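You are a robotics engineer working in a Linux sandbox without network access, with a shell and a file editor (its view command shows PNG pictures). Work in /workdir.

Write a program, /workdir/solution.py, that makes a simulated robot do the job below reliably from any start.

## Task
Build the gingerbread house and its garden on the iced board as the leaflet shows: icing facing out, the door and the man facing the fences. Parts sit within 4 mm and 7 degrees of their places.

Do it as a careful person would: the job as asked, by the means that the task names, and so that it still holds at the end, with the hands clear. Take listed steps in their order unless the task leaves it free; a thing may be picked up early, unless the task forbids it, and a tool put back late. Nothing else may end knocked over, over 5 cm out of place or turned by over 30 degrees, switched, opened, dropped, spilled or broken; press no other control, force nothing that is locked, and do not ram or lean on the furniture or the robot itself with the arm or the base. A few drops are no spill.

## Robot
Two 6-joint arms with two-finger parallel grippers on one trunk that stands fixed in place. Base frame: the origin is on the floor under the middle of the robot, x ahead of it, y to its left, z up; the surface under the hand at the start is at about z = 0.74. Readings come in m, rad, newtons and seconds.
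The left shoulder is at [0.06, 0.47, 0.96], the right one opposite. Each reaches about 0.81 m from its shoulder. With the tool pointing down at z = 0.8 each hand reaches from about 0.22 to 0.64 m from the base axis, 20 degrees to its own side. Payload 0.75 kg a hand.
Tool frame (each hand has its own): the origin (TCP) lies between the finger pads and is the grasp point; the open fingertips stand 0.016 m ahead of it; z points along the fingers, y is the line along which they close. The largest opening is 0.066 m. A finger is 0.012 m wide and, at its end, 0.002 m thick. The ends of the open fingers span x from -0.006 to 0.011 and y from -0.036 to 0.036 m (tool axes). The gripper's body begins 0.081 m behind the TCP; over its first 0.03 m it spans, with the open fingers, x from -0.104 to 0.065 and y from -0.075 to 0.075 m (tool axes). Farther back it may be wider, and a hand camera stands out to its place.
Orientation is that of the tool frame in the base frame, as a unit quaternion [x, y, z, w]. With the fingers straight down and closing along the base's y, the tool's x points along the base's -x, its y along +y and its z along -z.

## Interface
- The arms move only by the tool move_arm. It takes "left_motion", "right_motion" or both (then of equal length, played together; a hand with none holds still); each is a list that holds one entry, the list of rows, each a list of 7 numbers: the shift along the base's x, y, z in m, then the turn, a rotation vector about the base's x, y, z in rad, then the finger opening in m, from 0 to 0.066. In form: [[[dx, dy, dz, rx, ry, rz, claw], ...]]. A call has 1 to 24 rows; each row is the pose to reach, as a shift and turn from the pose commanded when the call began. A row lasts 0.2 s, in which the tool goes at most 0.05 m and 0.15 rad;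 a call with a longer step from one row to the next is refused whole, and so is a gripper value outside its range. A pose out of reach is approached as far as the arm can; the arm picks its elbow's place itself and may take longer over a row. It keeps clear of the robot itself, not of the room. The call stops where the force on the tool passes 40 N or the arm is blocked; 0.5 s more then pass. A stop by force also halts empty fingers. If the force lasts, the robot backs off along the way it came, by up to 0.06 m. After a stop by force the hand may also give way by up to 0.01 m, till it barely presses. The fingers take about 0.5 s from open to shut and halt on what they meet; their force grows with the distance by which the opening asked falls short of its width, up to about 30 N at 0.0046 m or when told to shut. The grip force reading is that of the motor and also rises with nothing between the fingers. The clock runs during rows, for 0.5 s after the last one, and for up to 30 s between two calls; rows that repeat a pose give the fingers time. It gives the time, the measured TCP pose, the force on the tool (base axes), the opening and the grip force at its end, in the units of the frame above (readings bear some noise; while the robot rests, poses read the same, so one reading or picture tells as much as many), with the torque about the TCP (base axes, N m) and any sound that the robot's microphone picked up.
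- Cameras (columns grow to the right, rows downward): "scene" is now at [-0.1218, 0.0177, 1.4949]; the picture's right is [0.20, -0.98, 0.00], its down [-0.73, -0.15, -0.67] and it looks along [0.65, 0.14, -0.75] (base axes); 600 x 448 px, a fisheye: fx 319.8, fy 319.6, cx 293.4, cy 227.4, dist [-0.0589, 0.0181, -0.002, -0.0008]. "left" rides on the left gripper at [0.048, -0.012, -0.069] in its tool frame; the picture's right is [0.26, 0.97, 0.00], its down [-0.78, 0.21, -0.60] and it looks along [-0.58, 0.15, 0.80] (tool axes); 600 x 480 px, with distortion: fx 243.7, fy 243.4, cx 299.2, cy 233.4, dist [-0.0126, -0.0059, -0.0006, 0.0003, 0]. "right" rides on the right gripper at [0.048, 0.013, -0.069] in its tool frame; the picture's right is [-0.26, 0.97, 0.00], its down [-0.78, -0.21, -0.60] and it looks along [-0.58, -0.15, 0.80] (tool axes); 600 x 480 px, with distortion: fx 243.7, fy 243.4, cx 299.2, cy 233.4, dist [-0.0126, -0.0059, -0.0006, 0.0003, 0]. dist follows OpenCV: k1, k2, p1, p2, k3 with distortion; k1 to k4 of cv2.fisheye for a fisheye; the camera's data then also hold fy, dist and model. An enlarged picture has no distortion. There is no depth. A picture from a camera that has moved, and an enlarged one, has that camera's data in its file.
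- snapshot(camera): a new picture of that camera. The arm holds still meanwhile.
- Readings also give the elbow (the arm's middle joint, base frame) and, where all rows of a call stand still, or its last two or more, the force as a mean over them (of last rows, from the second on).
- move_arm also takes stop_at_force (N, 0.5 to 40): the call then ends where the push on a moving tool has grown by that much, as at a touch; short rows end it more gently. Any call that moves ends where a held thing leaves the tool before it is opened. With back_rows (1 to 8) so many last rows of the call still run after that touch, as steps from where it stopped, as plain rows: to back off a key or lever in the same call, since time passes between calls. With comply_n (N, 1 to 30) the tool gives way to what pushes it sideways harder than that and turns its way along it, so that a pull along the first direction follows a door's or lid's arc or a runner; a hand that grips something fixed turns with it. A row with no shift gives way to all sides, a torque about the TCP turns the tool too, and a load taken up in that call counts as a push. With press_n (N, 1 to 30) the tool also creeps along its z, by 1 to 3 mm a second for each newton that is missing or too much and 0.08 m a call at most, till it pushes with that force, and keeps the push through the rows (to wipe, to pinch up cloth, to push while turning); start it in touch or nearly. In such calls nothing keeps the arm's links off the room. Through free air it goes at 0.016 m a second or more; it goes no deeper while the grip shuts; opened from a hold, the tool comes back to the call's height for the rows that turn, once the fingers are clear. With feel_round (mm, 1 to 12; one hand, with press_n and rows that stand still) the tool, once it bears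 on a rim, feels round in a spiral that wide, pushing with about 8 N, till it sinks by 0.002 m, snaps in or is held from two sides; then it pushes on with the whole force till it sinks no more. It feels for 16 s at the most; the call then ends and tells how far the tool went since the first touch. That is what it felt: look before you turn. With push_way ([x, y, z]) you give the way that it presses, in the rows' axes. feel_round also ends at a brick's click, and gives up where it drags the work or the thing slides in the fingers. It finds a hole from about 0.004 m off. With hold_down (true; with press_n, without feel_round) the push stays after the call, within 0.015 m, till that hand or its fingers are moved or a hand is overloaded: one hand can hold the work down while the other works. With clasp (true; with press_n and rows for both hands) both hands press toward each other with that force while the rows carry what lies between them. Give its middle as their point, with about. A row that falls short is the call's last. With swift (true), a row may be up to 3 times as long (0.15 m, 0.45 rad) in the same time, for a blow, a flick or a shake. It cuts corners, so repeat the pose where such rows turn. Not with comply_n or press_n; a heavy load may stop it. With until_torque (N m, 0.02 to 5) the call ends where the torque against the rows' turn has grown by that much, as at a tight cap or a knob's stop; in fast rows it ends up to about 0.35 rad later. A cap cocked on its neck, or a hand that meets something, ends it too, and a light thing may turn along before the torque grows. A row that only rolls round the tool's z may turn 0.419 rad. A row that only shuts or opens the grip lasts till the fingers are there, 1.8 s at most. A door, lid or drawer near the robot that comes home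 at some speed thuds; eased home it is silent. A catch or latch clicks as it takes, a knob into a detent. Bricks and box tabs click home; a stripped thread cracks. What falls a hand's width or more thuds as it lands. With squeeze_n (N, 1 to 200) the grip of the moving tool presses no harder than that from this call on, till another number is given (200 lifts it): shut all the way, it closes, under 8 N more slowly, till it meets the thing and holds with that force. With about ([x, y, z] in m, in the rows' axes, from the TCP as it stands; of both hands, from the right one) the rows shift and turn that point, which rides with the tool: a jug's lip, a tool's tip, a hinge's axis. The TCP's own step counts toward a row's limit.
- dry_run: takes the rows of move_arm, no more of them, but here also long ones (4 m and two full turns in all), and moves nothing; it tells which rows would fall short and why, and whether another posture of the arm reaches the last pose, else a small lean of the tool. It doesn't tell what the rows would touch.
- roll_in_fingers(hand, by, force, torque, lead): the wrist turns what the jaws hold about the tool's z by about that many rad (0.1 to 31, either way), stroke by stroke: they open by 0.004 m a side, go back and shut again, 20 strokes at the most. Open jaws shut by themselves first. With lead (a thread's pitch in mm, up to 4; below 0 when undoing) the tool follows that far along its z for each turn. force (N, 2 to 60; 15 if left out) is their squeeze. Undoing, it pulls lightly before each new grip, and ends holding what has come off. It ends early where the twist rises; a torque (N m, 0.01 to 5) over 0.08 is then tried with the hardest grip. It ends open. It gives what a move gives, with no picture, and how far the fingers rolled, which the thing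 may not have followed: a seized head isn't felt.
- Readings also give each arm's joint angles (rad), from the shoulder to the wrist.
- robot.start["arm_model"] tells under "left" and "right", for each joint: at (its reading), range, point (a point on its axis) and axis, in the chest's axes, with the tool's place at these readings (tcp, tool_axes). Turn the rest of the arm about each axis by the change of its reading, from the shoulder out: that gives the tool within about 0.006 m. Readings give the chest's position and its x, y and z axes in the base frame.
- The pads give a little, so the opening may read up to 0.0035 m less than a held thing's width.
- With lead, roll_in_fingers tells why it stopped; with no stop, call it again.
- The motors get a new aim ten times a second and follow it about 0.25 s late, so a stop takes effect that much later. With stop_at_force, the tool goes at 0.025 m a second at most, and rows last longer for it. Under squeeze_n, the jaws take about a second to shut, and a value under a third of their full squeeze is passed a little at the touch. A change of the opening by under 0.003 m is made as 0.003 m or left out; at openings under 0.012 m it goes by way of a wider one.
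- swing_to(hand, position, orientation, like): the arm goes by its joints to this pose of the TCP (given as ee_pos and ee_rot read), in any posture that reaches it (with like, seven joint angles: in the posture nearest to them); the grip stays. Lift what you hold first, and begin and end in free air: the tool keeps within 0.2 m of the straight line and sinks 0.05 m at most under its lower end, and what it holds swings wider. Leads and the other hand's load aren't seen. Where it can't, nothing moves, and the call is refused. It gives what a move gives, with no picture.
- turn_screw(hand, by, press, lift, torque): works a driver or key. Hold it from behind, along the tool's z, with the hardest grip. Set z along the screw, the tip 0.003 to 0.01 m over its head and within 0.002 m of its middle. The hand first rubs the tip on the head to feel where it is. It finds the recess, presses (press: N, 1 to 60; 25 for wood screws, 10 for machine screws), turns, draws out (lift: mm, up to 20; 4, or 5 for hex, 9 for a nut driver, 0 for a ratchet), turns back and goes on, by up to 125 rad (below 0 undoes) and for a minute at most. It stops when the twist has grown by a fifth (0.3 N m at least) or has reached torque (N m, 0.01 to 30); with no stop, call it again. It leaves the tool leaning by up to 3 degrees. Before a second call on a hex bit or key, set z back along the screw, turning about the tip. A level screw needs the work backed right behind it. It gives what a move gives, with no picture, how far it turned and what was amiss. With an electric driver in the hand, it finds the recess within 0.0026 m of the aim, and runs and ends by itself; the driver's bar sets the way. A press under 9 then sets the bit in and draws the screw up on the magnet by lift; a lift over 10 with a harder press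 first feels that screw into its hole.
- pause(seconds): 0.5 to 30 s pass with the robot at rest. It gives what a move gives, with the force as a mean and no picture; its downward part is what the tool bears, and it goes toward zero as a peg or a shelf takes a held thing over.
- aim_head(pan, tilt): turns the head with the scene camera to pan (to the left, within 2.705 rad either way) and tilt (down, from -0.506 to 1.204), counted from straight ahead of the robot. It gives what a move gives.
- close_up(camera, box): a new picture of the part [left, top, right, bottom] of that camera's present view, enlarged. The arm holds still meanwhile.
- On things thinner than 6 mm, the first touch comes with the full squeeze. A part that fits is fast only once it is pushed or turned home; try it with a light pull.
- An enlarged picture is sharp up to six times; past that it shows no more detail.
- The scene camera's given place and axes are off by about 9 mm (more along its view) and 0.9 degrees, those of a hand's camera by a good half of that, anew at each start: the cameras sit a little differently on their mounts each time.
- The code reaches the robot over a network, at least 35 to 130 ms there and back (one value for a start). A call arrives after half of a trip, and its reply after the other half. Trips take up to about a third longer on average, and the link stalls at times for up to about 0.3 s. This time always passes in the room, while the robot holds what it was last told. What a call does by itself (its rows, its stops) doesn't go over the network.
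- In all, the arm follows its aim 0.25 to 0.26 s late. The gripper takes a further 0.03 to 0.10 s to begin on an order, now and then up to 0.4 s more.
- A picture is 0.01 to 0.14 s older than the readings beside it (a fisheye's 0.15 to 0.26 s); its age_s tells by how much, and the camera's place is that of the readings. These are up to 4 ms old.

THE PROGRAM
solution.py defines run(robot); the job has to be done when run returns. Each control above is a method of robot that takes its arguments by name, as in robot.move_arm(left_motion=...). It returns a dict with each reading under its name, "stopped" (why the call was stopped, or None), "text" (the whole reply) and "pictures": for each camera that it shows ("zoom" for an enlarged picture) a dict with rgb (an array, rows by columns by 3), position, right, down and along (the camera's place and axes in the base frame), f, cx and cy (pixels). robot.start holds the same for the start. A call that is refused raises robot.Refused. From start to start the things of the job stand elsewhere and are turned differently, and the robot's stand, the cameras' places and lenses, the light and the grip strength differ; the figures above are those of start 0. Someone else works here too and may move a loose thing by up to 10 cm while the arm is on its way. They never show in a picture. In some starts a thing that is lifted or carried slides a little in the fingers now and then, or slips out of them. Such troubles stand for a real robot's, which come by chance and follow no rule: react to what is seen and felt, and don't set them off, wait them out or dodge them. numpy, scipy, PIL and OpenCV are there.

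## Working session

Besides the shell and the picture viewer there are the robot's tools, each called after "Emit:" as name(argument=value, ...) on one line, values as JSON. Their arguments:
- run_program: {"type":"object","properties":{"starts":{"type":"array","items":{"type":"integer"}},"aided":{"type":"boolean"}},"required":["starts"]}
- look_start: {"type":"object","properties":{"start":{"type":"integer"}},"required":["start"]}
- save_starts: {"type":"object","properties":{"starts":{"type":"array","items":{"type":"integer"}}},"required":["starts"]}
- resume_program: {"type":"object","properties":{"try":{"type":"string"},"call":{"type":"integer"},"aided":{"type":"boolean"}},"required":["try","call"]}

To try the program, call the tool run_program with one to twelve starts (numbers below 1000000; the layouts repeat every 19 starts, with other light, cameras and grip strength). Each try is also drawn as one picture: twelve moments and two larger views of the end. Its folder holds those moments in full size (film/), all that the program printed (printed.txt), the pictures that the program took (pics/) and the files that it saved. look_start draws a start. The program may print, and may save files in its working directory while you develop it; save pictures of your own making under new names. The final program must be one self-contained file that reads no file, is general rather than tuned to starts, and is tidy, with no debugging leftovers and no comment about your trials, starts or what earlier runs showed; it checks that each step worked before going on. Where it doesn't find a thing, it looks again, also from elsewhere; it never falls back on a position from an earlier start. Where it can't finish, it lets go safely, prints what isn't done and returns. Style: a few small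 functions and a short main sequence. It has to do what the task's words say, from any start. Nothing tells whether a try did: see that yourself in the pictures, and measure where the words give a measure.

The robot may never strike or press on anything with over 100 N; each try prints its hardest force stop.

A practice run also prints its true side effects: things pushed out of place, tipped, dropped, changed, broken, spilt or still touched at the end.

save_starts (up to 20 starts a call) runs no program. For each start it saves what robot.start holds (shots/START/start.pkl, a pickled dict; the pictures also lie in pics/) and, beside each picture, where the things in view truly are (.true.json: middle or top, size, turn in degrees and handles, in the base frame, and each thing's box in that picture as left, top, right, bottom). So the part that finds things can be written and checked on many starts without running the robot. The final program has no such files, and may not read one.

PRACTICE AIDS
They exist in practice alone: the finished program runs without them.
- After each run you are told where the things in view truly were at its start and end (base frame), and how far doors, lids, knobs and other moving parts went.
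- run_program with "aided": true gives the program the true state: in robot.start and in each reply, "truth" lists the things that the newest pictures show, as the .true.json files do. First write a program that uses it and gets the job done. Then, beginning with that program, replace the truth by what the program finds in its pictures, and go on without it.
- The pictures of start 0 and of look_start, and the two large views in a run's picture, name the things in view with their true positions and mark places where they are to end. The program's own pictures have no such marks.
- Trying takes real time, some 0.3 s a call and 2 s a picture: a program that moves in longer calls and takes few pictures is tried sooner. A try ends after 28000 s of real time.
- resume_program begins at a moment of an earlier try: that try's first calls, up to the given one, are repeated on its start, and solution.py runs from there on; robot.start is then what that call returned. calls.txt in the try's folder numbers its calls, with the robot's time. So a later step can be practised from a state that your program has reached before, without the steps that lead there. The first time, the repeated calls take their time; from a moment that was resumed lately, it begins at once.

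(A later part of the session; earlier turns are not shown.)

```bash
cd /workdir; cat src/c_eye.py src/d_arm.py
```

```text
# ---------------------------------------------------------------- matching solids to a picture

GRAIN = 0.5 * MM  # the models are no finer than this, however near a camera comes
Match = namedtuple('Match', 'twist information pull share count size length')


def tint(colours):
    """Hue and saturation in two numbers that hardly change with shade, and the brightness."""
    c = np.asarray(colours, np.float32) + np.float32(12)
    total = c[..., 0] + c[..., 1] + c[..., 2]
    return (c[..., 0] - c[..., 1]) / total, (c[..., 1] - c[..., 2]) / total, total


def alike(seen, colours):
    """How well colours match, from 0 to 1."""
    (a, b, light), (a0, b0, light0) = tint(seen), tint(colours)
    variance = np.maximum(0.06 ** 2, 0.27 ** 2 * (a0 ** 2 + b0 ** 2))
    return np.exp(-((a - a0) ** 2 + (b - b0) ** 2) / (2 * variance) - np.log(light / light0) ** 2 / (2 * 0.4 ** 2))


def tint_miss(seen, own, other):
    """How ill colours fit one side of an edge, where they may be mixed with some of the other side's."""
    (a, b, _), (a0, b0, _), (a1, b1, _) = tint(seen), tint(own[:, None]), tint((0.6 * own + 0.4 * other)[:, None])
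    da, db = a1 - a0, b1 - b0
    t = np.clip(((a - a0) * da + (b - b0) * db) / (da * da + db * db + 1e-6), -0.3, 1)
    return ((a - a0 - t * da) ** 2 + (b - b0 - t * db) ** 2) / (2 * 0.07 ** 2)


def without_stripes(colours):
    """Makes red count as white."""
    red = np.clip(colours @ np.float32([1, -3, 2]), 0, np.maximum(colours[..., 0] - colours[..., 1], 0))
    return colours + red[..., None] * np.float32([0, 1, 1])


def render(solids, eye, rays):
    """The depth, the shaded colour and the plain colour that solids (solid, pose) give along rays from the eye."""
    depth, shade, paint = np.full(len(rays), 9.0), np.ones(len(rays)), np.tile(np.array(WALL, float), (len(rays), 1))
    for solid, T in solids:
        d, normal, colour = solid.cast(apply(inv(T), eye), rays @ T[:3, :3])
        hit = d < depth
        depth[hit], shade[hit], paint[hit] = d[hit], 0.65 + 0.7 * (normal[hit] @ T[2, :3]).clip(-0.2, 0.5), colour[hit]
    return depth, shade[:, None] * paint, paint


class View:
    """An undistorted picture. T is the camera's pose; solids (owner: solid, pose) is what is expected in it."""

    def __init__(self, picture, camera, arms):
        self.camera, self.T, self.solids = camera, camera.T, {}
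        self.postures = [(arm, arm.q, arm.gap) for arm in arms]
        self.f, self.c = picture['f'], np.array([picture['cx'], picture['cy']])
        self.image = picture['rgb'].astype(np.float32)
        self.size = np.array(self.image.shape[1::-1])
        self.blurred, self.gain = {}, np.ones(3)

    def grid(self, step):
        return np.stack(np.meshgrid(*(np.arange(0.0, n, step) for n in self.size)), -1)

    def project(self, points):
        return points[..., :2] / np.maximum(points[..., 2:], 1e-3) * self.f + self.c

    def rays(self, pixels):
        return np.concatenate([(pixels - self.c) / self.f, np.ones((*pixels.shape[:-1], 1))], -1) @ self.T[:3, :3].T

    def ground(self, pixels, height=0.0):
        """The points at this height over the table that show at these pixels."""
        rays = self.rays(pixels)
        return self.T[:3, 3] + rays * (TABLE + height - self.T[2, 3]) / np.minimum(rays[..., 2:], -0.05)

    def read(self, pixels, blur):
        """The picture's colours at these pixels, free of the camera's colour cast."""
        if blur not in self.blurred:
            self.blurred[blur] = cv2.GaussianBlur(self.image, (0, 0), blur)
        found = cv2.remap(self.blurred[blur], pixels.astype(np.float32), None, cv2.INTER_LINEAR,
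                          borderMode=cv2.BORDER_REPLICATE)
        return found / self.gain.astype(np.float32)

    def expect(self, pixels):
        layers = render(self.solids.values(), self.T[:3, 3], self.rays(pixels.reshape(-1, 2)))
        return [layer.reshape(pixels.shape[:-1] + layer.shape[1:]) for layer in layers]

    def balance(self):
        """Finds the camera's brightness and colour cast from the things that fill this and its earlier pictures."""
        pixels = self.grid(16)
        (depth, colour, _), seen = self.expect(pixels), self.read(pixels, 1.5) * self.gain
        ratio = np.log((seen + 1) / (colour + 1))[(depth < 9) & (colour.max(-1) > 70) & (seen.max(-1) > 55)]
        if len(ratio) > 50:
            self.camera.gains.append(np.exp(np.median(ratio - ratio[:, 1:2], 0) + np.median(ratio[:, 1])))
        self.gain = np.median(self.camera.gains[-9:], 0)


class Outline:
    """Marks on the edges that a thing shows at the pose T: their pixels and normals, the colours on both sides,
    and how they move with a twist of the thing, in the camera's frame (drift) and in the picture (flow)."""

    def __init__(self, view, thing, T, most):
        self.view, self.kind = view, thing.kind
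        solid = view.solids[thing][0]
        view.solids[thing] = solid, T
        local = inv(view.T) @ T
        ends = solid.lines(inv(local)[:3, 3])
        a, b = (apply(local, solid.corners[ends[:, k]]) for k in (0, 1))
        length = norm(b - a) * view.f / np.maximum(np.minimum(a[:, 2], b[:, 2]), 0.05)
        total = np.cumsum(length)
        run = np.arange(1, total[-1], spacing := max(3.0, total[-1] / 6000))
        edge = np.searchsorted(total, run)
        points = b[edge] + ((total[edge] - run) / length[edge])[:, None] * (a - b)[edge]
        pixels = view.project(points)
        normals = unit(view.project(points + 1e-3 * (b - a)[edge]) - pixels)[:, ::-1] * (1, -1)
        normals *= np.maximum(1, GRAIN * view.f / points[:, 2:].clip(0.05))
        keep = np.flatnonzero((points[:, 2] > 0.02) & np.all((pixels > 4) & (pixels < view.size - 5), 1))
        keep = keep[::(stride := len(keep) // (4 * most) + 1)]
        keep = keep[view.expect(pixels[keep])[0] > points[keep, 2] - 0.4 * MM]
        across = np.array([[-1], [1]]) * normals[keep, None]
        depths, sides, paints = view.expect(pixels[keep, None] + 0.8 * across)
        crowded = norm(view.expect(pixels[keep, None] + 2.2 * across)[2] - paints).max(1) > 35
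        if len(keep):  # where the background isn't as expected, it is taken as it is seen
            seen = view.read(pixels[keep, None] + 5 * across, 1.5)
            strange = (depths > points[keep, 2:] + 15 * MM) & (np.maximum(alike(seen, sides), alike(seen, sides[:, ::-1])) < 0.3)
            sides[strange] = paints[strange] = seen[strange]
        pale = (np.ptp(paints, axis=2) < 30).all(1) & (paints.min((1, 2)) > 100) & (self.kind in LOLLIES)
        strong = np.flatnonzero(((norm(sides[:, 1] - sides[:, 0]) > 35) | pale) & ~crowded)
        self.length = spacing * stride * points[keep[strong], 2].sum() / view.f
        strong = strong[np.linspace(0, len(strong) - 1, min(most, len(strong))).astype(int)]
        self.pixels, self.normals, self.sides = pixels[keep[strong]], normals[keep[strong]], sides[strong]
        loose = self.kind is not None and not self.kind.steady  # beside a part's outline, either side may be in shadow
        shadows = np.where(loose & (np.ptp(depths[strong], axis=1) > MM)[:, None, None], [(1, 1), (0.4, 1), (1, 0.4)], 1)
        self.wanted = np.diff(shadows[..., None] * self.sides[:, None], axis=2)[:, :, 0].astype(np.float32)
        self.pale = pale[strong, None]  # a white stick may show lighter or darker than a pale ground
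        self.trust = np.where(norm(paints[strong, 1] - paints[strong, 0]) > 35, 1, 0.3)  # shade alone is a poor guide
        self.span = norm(self.normals) * points[keep[strong], 2] / view.f
        self.points = apply(inv(local), points[keep[strong]])
        self.move(T)

    def move(self, T):
        local = inv(self.view.T) @ T
        self.seen = p = apply(local, self.points)
        self.pixels = self.view.project(p)
        shift = np.broadcast_to(local[:3, :3], (len(p), 3, 3))
        self.drift = np.concatenate([shift, np.cross(self.points[:, None], shift)], 2)
        self.flow = (self.drift[:, :2] - p[:, :2, None] / p[:, 2:, None] * self.drift[:, 2:]) * self.view.f / p[:, 2:, None]

    def likeness(self, pixels, blur):
        """For each mark (rows) at each of its trial pixels (columns): the step in colour, and its worth from 0 to 1."""
        seen = [self.view.read(pixels + s * (1.0 + blur) * self.normals[:, None], blur) for s in (-1, 1)]
        if self.kind is CANDY:
            seen = [without_stripes(colours) for colours in seen]
        step = ((seen[1] - seen[0]) @ unit(self.wanted).astype(np.float32).swapaxes(1, 2)).max(2)
        if self.pale.any():
            step = np.where(self.pale, norm(seen[1] - seen[0]), step)
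        miss = sum(tint_miss(seen[k], self.sides[:, k], self.sides[:, 1 - k]) for k in (0, 1)) if self.kind else 0
        return step, np.clip(step / np.where(self.pale, 35, 0.45 * norm(self.wanted[:, :1])), 0, 1) * np.exp(-miss)

    def edges(self, reach):
        """Each mark's three likeliest edges along its normal: their offsets, in lengths of the normal, and their worth."""
        t = np.arange(-reach - 1, reach + 2.0)
        step, worth = self.likeness(self.pixels[:, None] + t[:, None] * self.normals[:, None], 0.6)
        left, mid, right = step[:, :-2], step[:, 1:-1], step[:, 2:]
        worth = np.where((mid > left) & (mid >= right) & (mid > 9), worth[:, 1:-1], 0)
        offsets = t[1:-1] + np.clip(0.5 * (left - right) / np.minimum(left - 2 * mid + right, -1e-6), -0.5, 0.5)
        order = np.argsort(-worth, axis=1)[:, :3]
        return np.take_along_axis(offsets, order, 1), np.take_along_axis(worth, order, 1)


def rough_fit(outline, prior):
    """Slides an outline over the picture as far as the prior allows, coarse to fine; returns the best twist."""
    root = np.linalg.cholesky(prior)
    _, sizes, modes = np.linalg.svd((outline.flow @ root).reshape(-1, 6) / np.sqrt(len(outline.flow)), full_matrices=False)
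    moves = (outline.drift @ root @ modes.T).transpose(0, 2, 1).astype(np.float32)

    def value_of(trials, blur):
        pixels = outline.view.project(outline.seen[:, None].astype(np.float32) + trials.astype(np.float32) @ moves)
        return outline.trust @ outline.likeness(pixels, blur)[1] * (1 - 0.012 * (trials ** 2).sum(1))

    def search(start, free, reach, blur):
        steps = [np.arange(-(n := int(min(reach, 3.3 * s) / (1.3 * blur))), n + 1) * 1.3 * blur / s if k in free else [0]
                 for k, s in enumerate(sizes + 1e-9)]
        trials = start + np.array(list(itertools.product(*steps)))
        trials = trials[norm(trials) < max(3.6, norm(start) + 0.5)]
        return trials, np.concatenate([value_of(batch, blur) for batch in np.array_split(trials, len(trials) // 2000 + 1)])

    coarse = int(np.clip(sizes[0] / 5, 1, 8))
    trials, worth = search(np.zeros(6), (0, 1, 2) if sizes[2] > 1.5 * coarse else (0, 1), 30 * coarse, coarse)
    rivals = []
    while len(rivals) < 4 and (worth.max() > 0 or not rivals):
        best = trials[worth.argmax()] if rivals else np.zeros(6)
        worth[norm((trials - best) * sizes) < 3 * coarse] = 0
        for blur in sorted({coarse, (coarse + 1) // 2, (coarse + 3) // 4, 1}, reverse=True):
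            for free in (0, 1, 2), (3, 4, 5), (0, 1, 2):
                near, value = search(best, free, 4 * blur, blur)
                best = near[value.argmax()]
        rivals.append((value.max(), tuple(best)))
    return root @ modes.T @ max(rivals)[1]


def fit(view, thing, T, prior):
    """Fits a thing to the picture, from the pose T on. The match holds the twist from there, the information about
    it and its pull, the share of the marks that were found, their number, and the outline's size in pixels.
    A seventh unknown is how far the blur shifts all edges toward their darker sides."""
    outline, stiffness = Outline(view, thing, T, 160), block_diag(inv(prior), 1 / 0.6 ** 2)
    x = rough = np.r_[rough_fit(outline, prior) if len(outline.points) >= 15 else np.zeros(6), 0]
    for reach, widths in (8, (4, 3, 2, 1.5)), (4, (1.5, 1, 0.8)), (3, (0.8, 0.7)):
        if reach > 3:
            outline = Outline(view, thing, T @ nudge(x[:6]), 450)
        if len(outline.points) < 15:
            return Match(x[:6], np.zeros((6, 6)), np.zeros(6), 0.0, len(outline.points), 0.0, 0.0)
        outline.move(T @ nudge(x[:6]))
        lengths, darker = norm(outline.normals)[:, None], np.tanh((outline.sides[:, 0] - outline.sides[:, 1]).sum(1) / 150)
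        J = np.c_[np.einsum('ij,ijk->ik', outline.normals / lengths, outline.flow), darker] / lengths
        offsets, worth = outline.edges(reach)
        offsets, change = offsets - x[6] * J[:, 6:], np.zeros(7)
        say = outline.trust / np.maximum(1, outline.trust.sum() * (1 / 70 + (0.3 * GRAIN / outline.span) ** 2))
        for width in np.repeat(widths, 2):
            miss = offsets - (J @ change)[:, None]
            weight = worth / (1 + (miss / width) ** 2) ** 2
            pick = np.arange(len(J)), weight.argmax(1)
            weighted = J.T * weight[pick] * say / max(1, width) ** 2
            information = weighted @ J
            change = np.linalg.solve(information + stiffness, weighted @ offsets[pick] - stiffness @ (x - rough))
        pull = weighted @ offsets[pick] + information @ x
        x = np.r_[twist_of(nudge(x[:6]) @ nudge(change[:6])), x[6] + change[6]]
    drop = np.c_[np.eye(6), -information[:6, 6] / (information + stiffness)[6, 6]]
    found = (np.abs(miss[pick]) < 1.3) & (worth[pick] > 0.15)
    return Match(x[:6], drop @ information[:, :6], drop @ pull, np.average(found, weights=outline.trust), len(found),
                 norm(outline.pixels.std(0)), outline.length)


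class Search:
    """Seeks a group of solids (solid, pose within the group) among the colours that nothing known explains."""

    def __init__(self, view, group, step):
        self.view, self.group, self.step, pixels = view, group, step, view.grid(step)
        self.radius = max(solid.radius for solid, _ in group)
        self.palette = 0.9 * np.unique(np.vstack([solid.colours for solid, _ in group]), axis=0)
        self.depth, expected, _ = view.expect(pixels)
        seen, leaflets = view.read(pixels, 0.4 * step), [item for item in view.solids.values() if item[0] is LEAFLET.look]
        printed = render(leaflets, view.T[:3, 3], view.rays(pixels).reshape(-1, 3))[0].reshape(self.depth.shape)
        usual = np.where(printed <= self.depth.clip(max=8), 1, alike(seen, expected))
        if any(solid is CANDY.look for solid, _ in group):
            seen = without_stripes(seen)
        self.gains = alike(seen[..., None, :], self.palette) - usual[..., None]

    def cells(self, points):
        """The rows and columns of the grid in which points show, and whether they do."""
        local = apply(inv(self.view.T), points)
        index = (self.view.project(local) / self.step).round().astype(int)
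        inside = index.clip(0, np.array(self.depth.shape[::-1]) - 1)
        u, v = inside[..., 0], inside[..., 1]
        return v, u, (u == index[..., 0]) & (v == index[..., 1]) & (self.depth[v, u] > local[..., 2] - 25 * MM)
< truncated lines 252-293 >
...    while gain.max() > 2:
            yield (spot := spots[gain.argmax()])
            gain[norm(spots - spot) < 0.8 * self.radius] = 0

    def poses(self, spot):
        """The likeliest poses near a spot for a group that stands level."""
        def best(poses, reach, n):
            shifts = np.stack(np.meshgrid(*[np.linspace(-reach, reach, n) * self.radius] * 2, [0]), -1).reshape(-1, 3)
            found = [(T, *self.explains(T, shifts, 40)) for T in poses]
            return sorted(((gain[k], share[k], pose(shifts[k]) @ T) for T, gain, share in found for k in [gain.argmax()]),
                          key=lambda item: -item[0])

        fine = [best(T @ turn(2, np.arange(-9, 10, 3) * DEG), 0.12, 9)[0] for *_, T in best(pose(spot) @ SPINS, 0.6, 13)[:5]]
        fine.sort(key=lambda item: -item[0])
        return [T for gain, share, T in fine[:3] if gain > 0.8 * fine[0][0] and share > 0.22]


def likely_poses(searches, kind, spot):
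    """The poses near a spot, turned in any way, in which a part best explains several views."""
    def scatter(poses, count, mm, degrees):
        moves = np.tile(HERE, (len(poses), count, 1, 1))
        moves[..., :3, 3] = chance.normal(0, mm * MM, (len(poses), count, 3))
        moves[..., :3, :3] = Rotation.from_rotvec(chance.normal(0, degrees * DEG, (len(poses) * count, 3))).as_matrix().reshape(-1, count, 3, 3)
        moves[:, 0] = HERE
        trials = (poses[:, None] @ middle @ moves @ inv(middle)).reshape(-1, 4, 4)
        trials[:, 2, 3] += (TABLE - 3 * MM - apply(trials, kind.core.points)[..., 2].min(1)).clip(0)
        return trials, sum(search.covers(trials) for search in searches)

    chance, size = np.random.default_rng(0), kind.look.radius / MM
    middle = at(z=BALL) if kind in LOLLIES else pose(kind.look.skin[0].mean(0))
    for mm in size * np.array([0.6, 0.25, 0.1, 0.04]):
        poses, worth = scatter((pose(spot) @ inv(middle))[None], 3000, mm, 180)
        poses = poses[np.argsort(-worth)[:40]]
        spot = (poses @ middle)[:, :3, 3].mean(0)
    for scale in 0.8 ** np.arange(10):
        poses[-3:] = [poses[0] @ middle @ turn(axis, np.pi) @ inv(middle) for axis in range(3)]
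        trials, worth = scatter(poses, 50, 0.12 * size * scale, 14 * scale)
        best = worth.reshape(-1, 50).argmax(1) + 50 * np.arange(len(poses))
        poses, worth = trials[best[np.argsort(-worth[best])]], np.sort(worth[best])[::-1]
    found = []
    for T in poses[worth > max(0.8 * worth[0], 0.04)]:
        if all(angle_between(kind, T, other) > 20 * DEG for other in found):
            found.append(T)
    return found[:5]


def angle_between(kind, A, B):
    """The least angle between two poses of a part."""
    offsets = inv(A @ kind.turns) @ B
    return np.arccos((offsets[:, 2, 2] if kind.round else (np.trace(offsets, axis1=1, axis2=2) - 2) / 2).max().clip(-1, 1))


def table_spots(table, spacing, margin=0.0):
    """A grid of spots on the table's top that lie `margin` inside its edge."""
    grid = [np.arange(table.low[0, k] + 0.3 * spacing, table.high[0, k], spacing) for k in (0, 1)]
    spots, sides = np.stack(np.meshgrid(*grid, [TABLE]), -1).reshape(-1, 3), table.planes[np.abs(table.planes[:, 2]) < 0.5]
    return spots[(spots @ sides[:, :3].T + sides[:, 3]).max(1) < -margin]


# ---------------------------------------------------------------- what the robot believes

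class Belief:
    """A Kalman filter over the errors of all frames."""

    def __init__(self):
        self.frames, self.P = [], np.zeros((0, 0))

    def between(self, camera, thing):
        """How the errors twist a thing as the camera sees it, and that twist's covariance."""
        H = adjoint(inv(thing.T)) @ (thing.jacobian() - camera.jacobian())
        return H, H @ self.P @ H.T

    def update(self, H, information, pull, final):
        gain = self.P @ H.T @ inv(np.eye(6) + information @ H @ self.P @ H.T)
        for frame in self.frames:
            frame.correct(gain[frame.index] @ pull)
        if final:
            self.P = self.P - gain @ information @ H @ self.P
            self.P = (self.P + self.P.T) / 2


class Frame:
    """A pose that is estimated in its parent's frame. doubt is the covariance of its error, a twist in its own
    axes; slack is that of what may happen to it unseen, and leeway what the pictures since the last move leave of that."""

    def __init__(self, belief, parent=None, local=HERE, doubt=0, kind=None):
        self.belief, self.kind, self.index = belief, kind, slice(len(belief.P), len(belief.P) + 6)
        belief.frames.append(self)
        belief.P = np.pad(belief.P, (0, 6))
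        self.put(parent, local, doubt)
        self.known = kind is None

    def put(self, parent, local, doubt, slack=np.zeros((6, 6))):
        self.parent, self.local, self.slack, self.leeway, self.known = parent, local, slack, slack, True
        self.belief.P[self.index] = self.belief.P[:, self.index] = 0
        self.belief.P[self.index, self.index] = doubt

    @property
    def T(self):
        return self.parent.T @ self.local if self.parent else self.local

    def twists(self):
        return adjoint(self.T)

    def jacobian(self):
        J = self.parent.jacobian() if self.parent else np.zeros((6, len(self.belief.P)))
        J[:, self.index] = self.twists()
        return J

    def correct(self, change):
        self.local = self.local @ nudge(change)

    def fade(self, keep, doubt):
        """Forgets a part of the error that was found, which is new each time."""
        P = self.belief.P
        P[self.index] *= keep
        P[:, self.index] *= keep
        P[self.index, self.index] += (1 - keep ** 2) * doubt
        self.local = nudge(keep * twist_of(self.local))


# ---------------------------------------------------------------- the arms

AXES = 2, 1, 1, 2, 1, 2
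LINKS = at(), at(), at(60, 0, 300), at(z=300), at(), at()
WRIST = at(z=199.7)
MASSES = ((0.79, 1, at(20, 0, 200)), (0.32, 2, at(z=105)), (0.41, 2, at(z=250)), (0.115, 4, at(z=47)), (0.75, 5, at(-12, 0, 100)))
LOWER, UPPER = np.array([-3, -1.7, 0.5, -2.6, 0.25, -2.95]), np.array([3, 1.2, 2.8, 2.6, 2.1, 2.95])
LEVERS = np.array([0.7, 0.7, 0.5, 0.25, 0.25, 0.15])  # about how far each joint moves the hand, a radian
PLAY = np.array([0.13, 0.24, 0.15, 0.08, 0.13, 0.12]) * DEG  # how far friction lets an unloaded joint trail its aim
DROOP = np.array([0, 0.146, 0.126, 0.65, 0.32, 0.66]) * DEG  # how far each joint yields, a newton metre
WOBBLE = spread(0.8, 0.45, at(z=-150))  # the part of the hand's error that changes with the posture
WIDE, SQUEEZE = 66, 5  # mm and N; a harder grip dents the biscuits


def camera_pose(picture):
    return pose(picture['position'], axes(picture['along'], picture['down']))


def strain(q):
    """How near joint angles are to their limits; infinite beyond them."""
    room = np.minimum(q - LOWER, UPPER - q)
    return np.where((room > 0).all(-1), 2 * (np.clip(1 - room / 0.5, 0, 1) ** 2).sum(-1), np.inf)


class Arm(Frame):
    """The tool's frame as the joint angles q give it; its errors are those of the joints' readings."""

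    def __init__(self, robot, belief, name, side):
        base = Frame(belief, None, HERE, spread(3, (0.3, 0.3, 0.4), at(450, 0, 800)))
        super().__init__(belief, base, HERE, np.diag(np.array([1.5, 0.7, 0.7, 3, 2, 4]) * DEG) ** 2)
        self.robot, self.name, self.side, self.offsets, self.way = robot, name, side, np.zeros(6), np.zeros(6)
        self.shoulder, self.signs = at(60, 470 * side, 960), np.array([-side, 1, 1, -side, 1, -side])
        self.note(robot.start)
        self.hand = Frame(belief, self, HERE, WOBBLE)
        self.camera = Frame(belief, self.hand, inv(self.local) @ camera_pose(robot.start['pictures'][name]), spread((3.5, 3.5, 5.5), 0.5))
        self.camera.name, self.camera.gains = name, [np.ones(3)]
        self.palm, self.lens = palm(side)
        self.aim, self.claw = self.rest(self.q)[0], min(self.gap, WIDE)
        self.other, self.load, self.pinch, self.tried = None, None, None, []
        self.home = self.angles(pose((0.22, 0.62 * side, 1.08), axes(-Z, Y)))

    def chain(self, q):
        """The frames of the six joints and of the tool."""
        frames = [self.shoulder]
        for k in range(6):
            frames.append(frames[-1] @ LINKS[k] @ turn(AXES[k], self.signs[k] * q[..., k]))
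        return frames[1:] + [frames[-1] @ WRIST]

    def angles(self, T):
        """The joint angles that put the tool at T; not numbers where it is out of reach."""
        x, y, z = np.moveaxis((inv(self.shoulder) @ T @ inv(WRIST))[..., :3, 3], -1, 0)
        upper, fore, kink = np.hypot(0.06, 0.3), 0.3, np.arctan2(0.06, 0.3)
        cosine = (x * x + y * y + z * z - upper ** 2 - fore ** 2) / (2 * upper * fore)
        bend, heading = np.arccos(np.where(np.abs(cosine) <= 1, cosine, np.nan)), np.arctan2(y, x)
        lean = np.arctan2(np.hypot(x, y), z) - np.arctan2(fore * np.sin(bend), upper + fore * np.cos(bend))
        M = turn(1, -lean - bend) @ turn(2, -heading) @ T
        return self.signs * np.stack([heading, lean - kink, bend + kink, np.arctan2(M[..., 1, 2], M[..., 0, 2]),
                                      np.arccos(M[..., 2, 2].clip(-1, 1)), np.arctan2(M[..., 2, 1], -M[..., 2, 0])], -1)

    def solve(self, T):
        """The readings of the joints with which the hand is truly at T."""
        return self.angles(inv(self.parent.T) @ T @ inv(self.hand.local)) - self.offsets

    def true_chain(self, q):
        return [self.parent.T @ T for T in self.chain(q + self.offsets)]

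    def pivots(self, frames):
        """A point on each joint's axis, and that axis."""
        return np.array([T[:3, 3] for T in frames[:6]]), np.array([s * T[:3, k] for T, k, s in zip(frames, AXES, self.signs)])

    def twists(self):
        points, ways = self.pivots(self.true_chain(self.q))
        return np.vstack([np.cross(points, ways).T, ways.T])

    def correct(self, change):
        self.offsets = self.offsets + change
        self.local = self.chain(self.q + self.offsets)[-1]

    def rest(self, q):
        """The aim with which their weight alone would leave the joints at q, and how far friction lets them trail it."""
        frames = self.chain(q)
        points, ways = self.pivots(frames)
        droop = DROOP * sum((np.cross((frames[k] @ centre)[:3, 3] - points, -9.81 * mass * Z) * ways).sum(1) * (np.arange(6) <= k)
                            for mass, k, centre in MASSES)
        return q - droop, PLAY + 0.5 * np.abs(droop)

    def bodies(self, q, gap):
        """The arm's solids with their poses at these joint angles; the fingers come first."""
        frames = self.true_chain(q)
        hand = frames[6] @ self.hand.local
        return [(fingers(round(gap)), hand), (self.lens, hand), (self.palm, hand), (FOREARM, frames[2]), (UPPER_ARM, frames[1])]

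    def note(self, reply):
        read = pose(reply[self.name + '_ee_pos'], Rotation.from_quat(reply[self.name + '_ee_rot']).as_matrix())
        joints = np.delete(reply[self.name + '_joint angles'], 2)
        q = self.angles(read)
        self.q, self.gap = q if np.abs(q - joints).max() < 0.05 else joints, reply[self.name + '_finger_gap'] / MM
        self.correct(0)

    def play(self, aims, touching, **options):
        """Sends rows that aim at these joint angles. In free air, where the joints stop tells what they truly aim at."""
        before, start = self.q, self.chain(self.aim)[-1]
        rows = [[*map(float, step_between(start, T)), float(self.claw * MM)] for T in self.chain(aims)[-1]]
        reply = self.robot.move_arm(**{self.name + '_motion': [rows]}, **options)
        self.note(reply)
        self.other.note(reply)
        (free, play), moved, self.aim = self.rest(self.q), self.q - before, aims[-1]
        for frame in self.belief.frames:
            frame.leeway = frame.slack
        self.hand.fade(np.exp(-(np.abs(moved) @ LEVERS / 0.4) ** 2), WOBBLE)
        if reply['stopped']:
            self.aim = free
            raise Trouble(f'the {self.name} arm stopped: {reply["stopped"]}')
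        if not touching:
            seen = np.where(np.abs(moved) > 1 * DEG, free + play * np.sign(self.way), np.clip(self.aim, free - play, free + play))
            self.aim = self.aim + 0.3 * np.clip(seen - self.aim, -0.7 * DEG, 0.7 * DEG)

    def drive(self, path, pause, touching=False):
        """Goes through these joint angles, one a row, aiming past them by what friction and weight take away.
        The first rows only take up the joints' play."""
        steps, aims = np.diff([self.q, *path], axis=0), []
        for q, step in zip([self.q] * pause + list(path), [steps[0]] * pause + list(steps)):
            free, play = self.rest(q)
            self.way = np.where(np.abs(step) * LEVERS * len(path) > 0.25 * MM, np.sign(step), self.way)
            aims.append(free + play * self.way)
        for chunk in np.array_split(aims, (len(aims) + 23) // 24):
            self.play(chunk, touching or len(aims) > 24)

    def sweep(self, goal):
        """Moves by the joints, slowing down toward the end."""
        path = np.linspace(self.q, goal, 200)
        tool = self.chain(path)[-1]
        rows = np.cumsum([max(norm(s[:3]) / 0.034, norm(s[3:]) / 0.11) for s in map(step_between, tool, tool[1:])])
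        n = int(rows[-1] + 0.8) + 1
        shares = np.cumsum([*[1] * (n - 1), 0.3])
        self.drive(path[1:][np.searchsorted(rows, shares / shares[-1] * rows[-1]).clip(max=198)], 1)

    def glide(self, T, pace, touching=False, sway=np.zeros((2, 3))):
        """Moves the hand in a straight line, by `pace` mm a row. On its way it circles on the two half-axes of `sway`."""
        start = self.hand.T
        step = step_between(start, T)
        n = int(max(norm(step[:3]), 0.2 * norm(step[3:])) / (pace * MM)) + 1
        path = self.solve(np.array([pose(min(1, k / 2, (n - k) / 2) * np.array([np.cos(k), np.sin(k)]) @ sway) @ blend(start, T, k / n)
                                    for k in range(1, n + 1)]))
        if not np.abs(np.diff([self.q, *path], axis=0)).max() < 0.5 or path[:, 2].min() < 0.4:
            raise Trouble(f'the {self.name} arm can\'t reach')
        self.drive(path, 2, touching)

    def settle(self, T, frame, within, tries=3):
        """Glides to T through free air, and corrects till the hand misses it by no more than `within`:
        mm along the axes of the frame, and degrees."""
        def miss():
            error = twist_of(inv(frame) @ self.hand.T @ inv(T) @ frame)
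            return np.abs(np.r_[error[:3] / MM, norm(error[3:]) / DEG] / within).max()

        for _ in range(tries):
            if miss() > 1:
                self.glide(T, 6)
        if miss() > 3:
            raise Trouble(f'something holds the {self.name} hand back')

    def grip(self, gap):
        self.claw = gap
        self.play(self.aim[None], True, squeeze_n=SQUEEZE)
```

```bash
cd /workdir; sed -n 245,300p src/c_eye.py; cat src/e_world.py
```

```text
    def cells(self, points):
        """The rows and columns of the grid in which points show, and whether they do."""
        local = apply(inv(self.view.T), points)
        index = (self.view.project(local) / self.step).round().astype(int)
        inside = index.clip(0, np.array(self.depth.shape[::-1]) - 1)
        u, v = inside[..., 0], inside[..., 1]
        return v, u, (u == index[..., 0]) & (v == index[..., 1]) & (self.depth[v, u] > local[..., 2] - 25 * MM)

    def explains(self, T, shifts, n):
        """How much the group explains at the pose T with each of these shifts: in all, and of what shows of it.
        It is sampled by n x n rays."""
        eye, middle = self.view.T[:3, 3], apply(T @ self.group[0][1], self.group[0][0].centre)
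        across = np.linspace(-1.1, 1.1, n) * self.radius
        offsets = np.stack(np.meshgrid(across, across), -1).reshape(-1, 2) @ axes(middle - eye, self.view.T[:3, 1])[:, :2].T
        rays = middle - eye + offsets
        depth, colour, _ = render([(solid, T @ local) for solid, local in self.group], eye, rays)
        v, u, shown = self.cells((eye + rays * depth[:, None])[depth < 9] + shifts[:, None])
        gain = (self.gains[v, u, alike(colour[depth < 9, None], self.palette).argmax(1)] * shown).sum(1)
        return gain, gain / (shown.sum(1) + 3)

    def covers(self, poses):
        """How much a lone solid explains at each of many poses, as a share of its surface."""
        points, normals, colours = self.group[0][0].skin
        sights = apply(inv(poses), self.view.T[None, :3, 3]) - points
        distances = norm(sights)
        areas = np.einsum('ijk,jk->ij', sights, normals).clip(0) * distances.mean() ** 2 / distances ** 3
        v, u, shown = self.cells(apply(poses, points))
        return (self.gains[v, u, alike(colours[:, None], self.palette).argmax(1)] * shown * areas).mean(1)

    def blobs(self):
        """Points on the table and on what stands on it that show a lone solid's main colours, the likeliest first."""
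        shares = np.bincount(alike(self.group[0][0].skin[2][:, None], self.palette).argmax(1), minlength=len(self.palette))
        points = self.view.T[:3, 3] + self.view.rays(self.view.grid(self.step)) * (self.depth[..., None] - 8 * MM)
        gains = (self.gains.clip(0) @ shares / shares.max()) * (self.depth < 9) * (np.abs(points[..., 2] - TABLE) < 0.17)
        hints = cv2.GaussianBlur(gains, (0, 0), 0.25 * self.radius * self.view.f / self.depth.clip(max=1).mean() / self.step)
        while hints.max() > 0.1:
            yield (spot := points.reshape(-1, 3)[hints.argmax()])
            hints[norm(np.cross(points - spot, unit(spot - self.view.T[:3, 3]))) < 1.3 * self.radius] = 0

    def spots(self, table):
        """The likeliest spots on the table for a group that stands level."""
        spots = table_spots(table, self.radius / 6)
        v, u, shown = self.cells(spots + 10 * MM * Z)
        blur = 0.4 * self.radius * self.view.f / norm(spots.mean(0) - self.view.T[:3, 3]) / self.step
        hints = [cv2.GaussianBlur(gain.clip(0.2), (0, 0), blur)[v, u] * shown for gain in self.gains.transpose(2, 0, 1)]
        spots = spots[np.unique([np.argsort(-hint)[:500] for hint in hints])]
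        middle = spots.mean(0)
        gain = np.max([self.explains(pose(middle) @ S, spots - middle, 26)[0] for S in SPINS], 0)
        while gain.max() > 2:
            yield (spot := spots[gain.argmax()])
            gain[norm(spots - spot) < 0.8 * self.radius] = 0

    def poses(self, spot):
        """The likeliest poses near a spot for a group that stands level."""
        def best(poses, reach, n):
            shifts = np.stack(np.meshgrid(*[np.linspace(-reach, reach, n) * self.radius] * 2, [0]), -1).reshape(-1, 3)


# ---------------------------------------------------------------- looking and finding

GROUND = Solid([(box(100, 1300, -1100, 1100, 700, TABLE / MM - 1), CLOTH)])
WINDOW_SIZE = spread(5, 6)  # how far off a pose may be that was found by its colours


class World:
    def __init__(self, robot):
        self.robot, self.belief, self.table = robot, Belief(), GROUND
        self.arms = Arm(robot, self.belief, 'left', 1), Arm(robot, self.belief, 'right', -1)
        self.arms[1].other, self.arms[0].other = self.arms
        self.scene = Frame(self.belief)
        self.scene.name, self.scene.gains, self.lenses = 'scene', [np.ones(3)], robot.start['pictures']
        self.things = []
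        self.board, self.leaflet = self.add(BOARD), self.add(LEAFLET)
        self.stands = [self.add(kind) for kind in STANDS]
        for stand in self.stands:
            for kind, local in STANDS[stand.kind]:
                lay(self.add(kind), stand, local, 0.4)
        self.loose = [self.add(kind) for kind in LOOSE]

    def add(self, kind):
        self.things.append(Frame(self.belief, kind=kind))
        return self.things[-1]

    def present(self):
        """The things whose places are known."""
        return [thing for thing in self.things if thing.known and (thing.parent is None or thing.parent.known)]

    def carried_by(self, thing):
        return [other for other in self.things if other.parent is thing and other.known]

    def holder(self, part):
        return next((arm for arm in self.arms if arm.load is part), None)

    def obstacles(self, *but, arms=()):
        things = [(thing.kind.core, thing.T) for thing in self.present() if thing not in but]
        return [(GROUND, HERE), (TRUNK, HERE), *things, *(body for arm in arms for body in arm.bodies(arm.q, arm.gap))]

    def stage(self, view):
        """Tells a view where its camera and all things are believed to be."""
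        view.T, view.solids = view.camera.T, {thing: (thing.kind.look, thing.T) for thing in self.present()}
        view.solids.update(table=(self.table, HERE), trunk=(TRUNK, HERE))
        for arm, q, gap in view.postures:
            bodies = arm.bodies(q, gap)
            view.solids.update({(arm, k): body for k, body in enumerate(bodies[:1] if view.camera is arm.camera else bodies)})
            view.solids[arm.hand] = fingers(round(gap), 1), bodies[0][1]

    def picture(self, camera, points, margin=0.0):
        """A view that is enlarged on these points and `margin` metres around them."""
        lens = self.lenses[camera.name]
        size, p = np.array(lens['rgb'].shape[1::-1]), apply(inv(camera.T), points)
        angle = np.arctan2(norm(p[:, :2]), p[:, 2]).clip(max=1.25)
        radius = angle * (1 + lens['dist'][0] * angle ** 2) if lens.get('model') == 'fisheye' else np.tan(angle)
        pixels = unit(p[:, :2]) * radius[:, None] * lens['f'] + (lens['cx'], lens['cy'])
        rim = 6 + margin * lens['f'] / norm(p).mean()
        low, high = (pixels.min(0) - rim).clip(0, size), (pixels.max(0) + rim).clip(0, size)
        half = ((high - low) / 2).clip(max(45, (high - low).max() / 4, 0.11 * lens['f'] / norm(p).mean()), size / 2)
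        middle = ((low + high) / 2).clip(half, size - half)
        reply = self.robot.close_up(camera=camera.name, box=[int(v) for v in (*(middle - half), *(middle + half))])
        view = View(reply['pictures']['zoom'], camera, self.arms)
        self.stage(view)
        view.balance()
        return view


def corners(*things):
    return np.vstack([apply(thing.T, thing.kind.core.corners) for thing in things])


def middle_of(thing):
    return apply(thing.T, thing.kind.core.centre)


def upright(thing, T):
    """The frame at the middle of a thing at T that has the base's axes, as seen from the thing."""
    return pose(thing.kind.core.corners.mean(0), T[:3, :3].T)


def lay(part, support, local, doubt):
    """Notes that a part now rests on a support, or on the table."""
    middle = upright(part, support.T @ local if support else local)
    part.put(support, local, spread(doubt, 1.5 * doubt, middle), spread(3.5 * doubt, 4.5 * doubt, middle))


def evidence(doubt, information, pull):
    """How well a prior of this covariance explains a measurement, as a logarithm."""
    mix = np.eye(6) + information @ doubt
    return (pull @ doubt @ np.linalg.solve(mix, pull) - np.linalg.slogdet(mix)[1]) / 2


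def search_room(world, view, thing, window=None, leeway=1):
    """The covariance of the twist over which a thing is sought in a view."""
    prior = world.belief.between(view.camera, thing)[1] + leeway * thing.leeway + spread(0.3, 0.2)
    return prior if window is None else inv(inv(prior) + inv(window))


def soften(view, thing, match):
    """The information and the pull of a match, less what the model's own faults take from them."""
    centre = view.solids[thing][0].centre
    sight = apply(inv(thing.T), view.T[:3, 3]) - centre
    bias = spread((0.05, 0.05, 0.15 * norm(sight) / max(match.size, 1) / MM), 0.1, pose(centre, axes(sight, (0.3, 0.9, 0.1))))
    if thing.kind and thing.kind.round:
        bias += spread(0, (0, 0, 1000))
    keep = inv(np.eye(6) + match.information @ bias)
    return keep @ match.information, keep @ match.pull


def measure(world, view, thing, window=None):
    """Matches a thing to a view and learns from it. Tells whether it is there, or None if it can't show.
    It counts as moved only where that matches clearly better."""
    def moved(match):
        news = soften(view, thing, match)
        return evidence(doubt + thing.leeway, *news) > evidence(doubt, *news) + 2

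    for last in False, True:
        world.stage(view)
        H, doubt = world.belief.between(view.camera, thing)
        match = fit(view, thing, thing.T, search_room(world, view, thing, window))
        if moved(match):
            match = max(match, fit(view, thing, thing.T, search_room(world, view, thing, window, 0)),
                        key=lambda rival: rival.share - 0.04 * moved(rival))
        if match.count < 30 or match.share < 0.5:
            return None if match.count < 60 else False
        if moved(match):
            world.belief.P[thing.index, thing.index] += thing.leeway
        centre = view.solids[thing][0].centre
        last = last or (norm(apply(nudge(match.twist), centre) - centre) < 3 * MM and norm(match.twist[3:]) < 2 * DEG)
        information, pull = soften(view, thing, match)
        world.belief.update(H, information, pull, last)
        if last:
            thing.leeway = 0.05 * thing.slack + np.linalg.solve(np.eye(6) + thing.leeway @ information, thing.leeway)
            return True


def look(world, camera, *things, around=()):
    """Takes a picture of the last of these things and measures them all. Tells of each whether it is there."""
    doubt = world.belief.between(camera, things[-1])[1]
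    margin = 12 * MM + 2 * np.sqrt(np.trace(doubt[:3, :3]))
    view = world.picture(camera, np.vstack([corners(things[-1]), *around]), margin)
    return [measure(world, view, thing) for thing in things]


def try_poses(world, view, thing, poses, put):
    """Puts a thing at the one of these poses that matches the view best; tells whether it is there."""
    def share(T):
        put(thing, T)
        world.stage(view)
        return fit(view, thing, thing.T, search_room(world, view, thing, WINDOW_SIZE)).share

    put(thing, max(poses, key=share) if len(poses) > 1 else poses[0])
    return bool(measure(world, view, thing, WINDOW_SIZE))


def put_loose(thing, T):
    doubt = ((80, 80, 0.3), (0.1, 0.1, 20)) if thing.kind.steady else (6, 8)
    thing.put(None, T, spread(*doubt, upright(thing, T)), spread((3, 3, 0), (0, 0, 3), upright(thing, T)))


def seek(world, wide, thing, tries=3):
    """Seeks a steady thing, with what it carries, in a wide view and in close-ups of the likeliest spots."""
    group = [(thing.kind.look, HERE), *((part.kind.look, part.local) for part in world.carried_by(thing))]
    thing.known = False
    world.stage(wide)
    search = Search(wide, group, 2)
    for spot in itertools.islice(search.spots(world.table), tries):
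        view = world.picture(wide.camera, spot[None], 1.5 * search.radius)
        poses = Search(view, group, 3).poses(spot)
        thing.known = bool(poses) and try_poses(world, view, thing, poses, put_loose)
        if thing.known:
            return True
    return False


def support_for(views, part, T):
    """How much of its edges' length speaks for a part's being at T."""
    for view in views:
        view.solids[part] = part.kind.look, T
    matches = [fit(view, part, T, spread(4, 6, upright(part, T))) for view in views]
    return sum((match.share - 0.6) * match.length for match in matches)


def overview(world):
    """A view of the whole table from the head; the table's outline is taken from it."""
    view = world.picture(world.scene, np.array([(0.22, y, TABLE) for y in (-0.72, 0, 0.72)] + [(0.85, 0, 1.1)]))
    pixels = view.grid(2)
    ground, seen = view.ground(pixels), view.read(pixels, 1.5) * view.gain
    middle = seen[(np.abs(ground[..., :2] - (0.55, 0)) < (0.25, 0.55)).all(-1)]
    blueness = np.log((middle[:, 2] + 20) / (middle[:, 0] + 20))
    view.gain = np.median(middle[blueness > np.quantile(blueness, 0.6)], 0) / CLOTH
    world.scene.gains = [view.gain] * 9
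    cloth = (alike(seen / view.gain, CLOTH) > 0.6) & (tint(seen / view.gain)[2] > 250)
    _, labels, sizes, _ = cv2.connectedComponentsWithStats(cv2.erode(cloth.astype(np.uint8), np.ones((3, 3))))
    top = ground[np.isin(labels, np.flatnonzero(sizes[:, 4] > 0.1 * sizes[1:, 4].max())[1:]), :2] / MM
    outline = cv2.approxPolyDP(cv2.convexHull(top.astype(np.float32)), 8, True)[:, 0]
    world.table = Solid([([(x, y, TABLE / MM - z) for x, y in outline for z in (0, 25)], CLOTH)])
    return view
```

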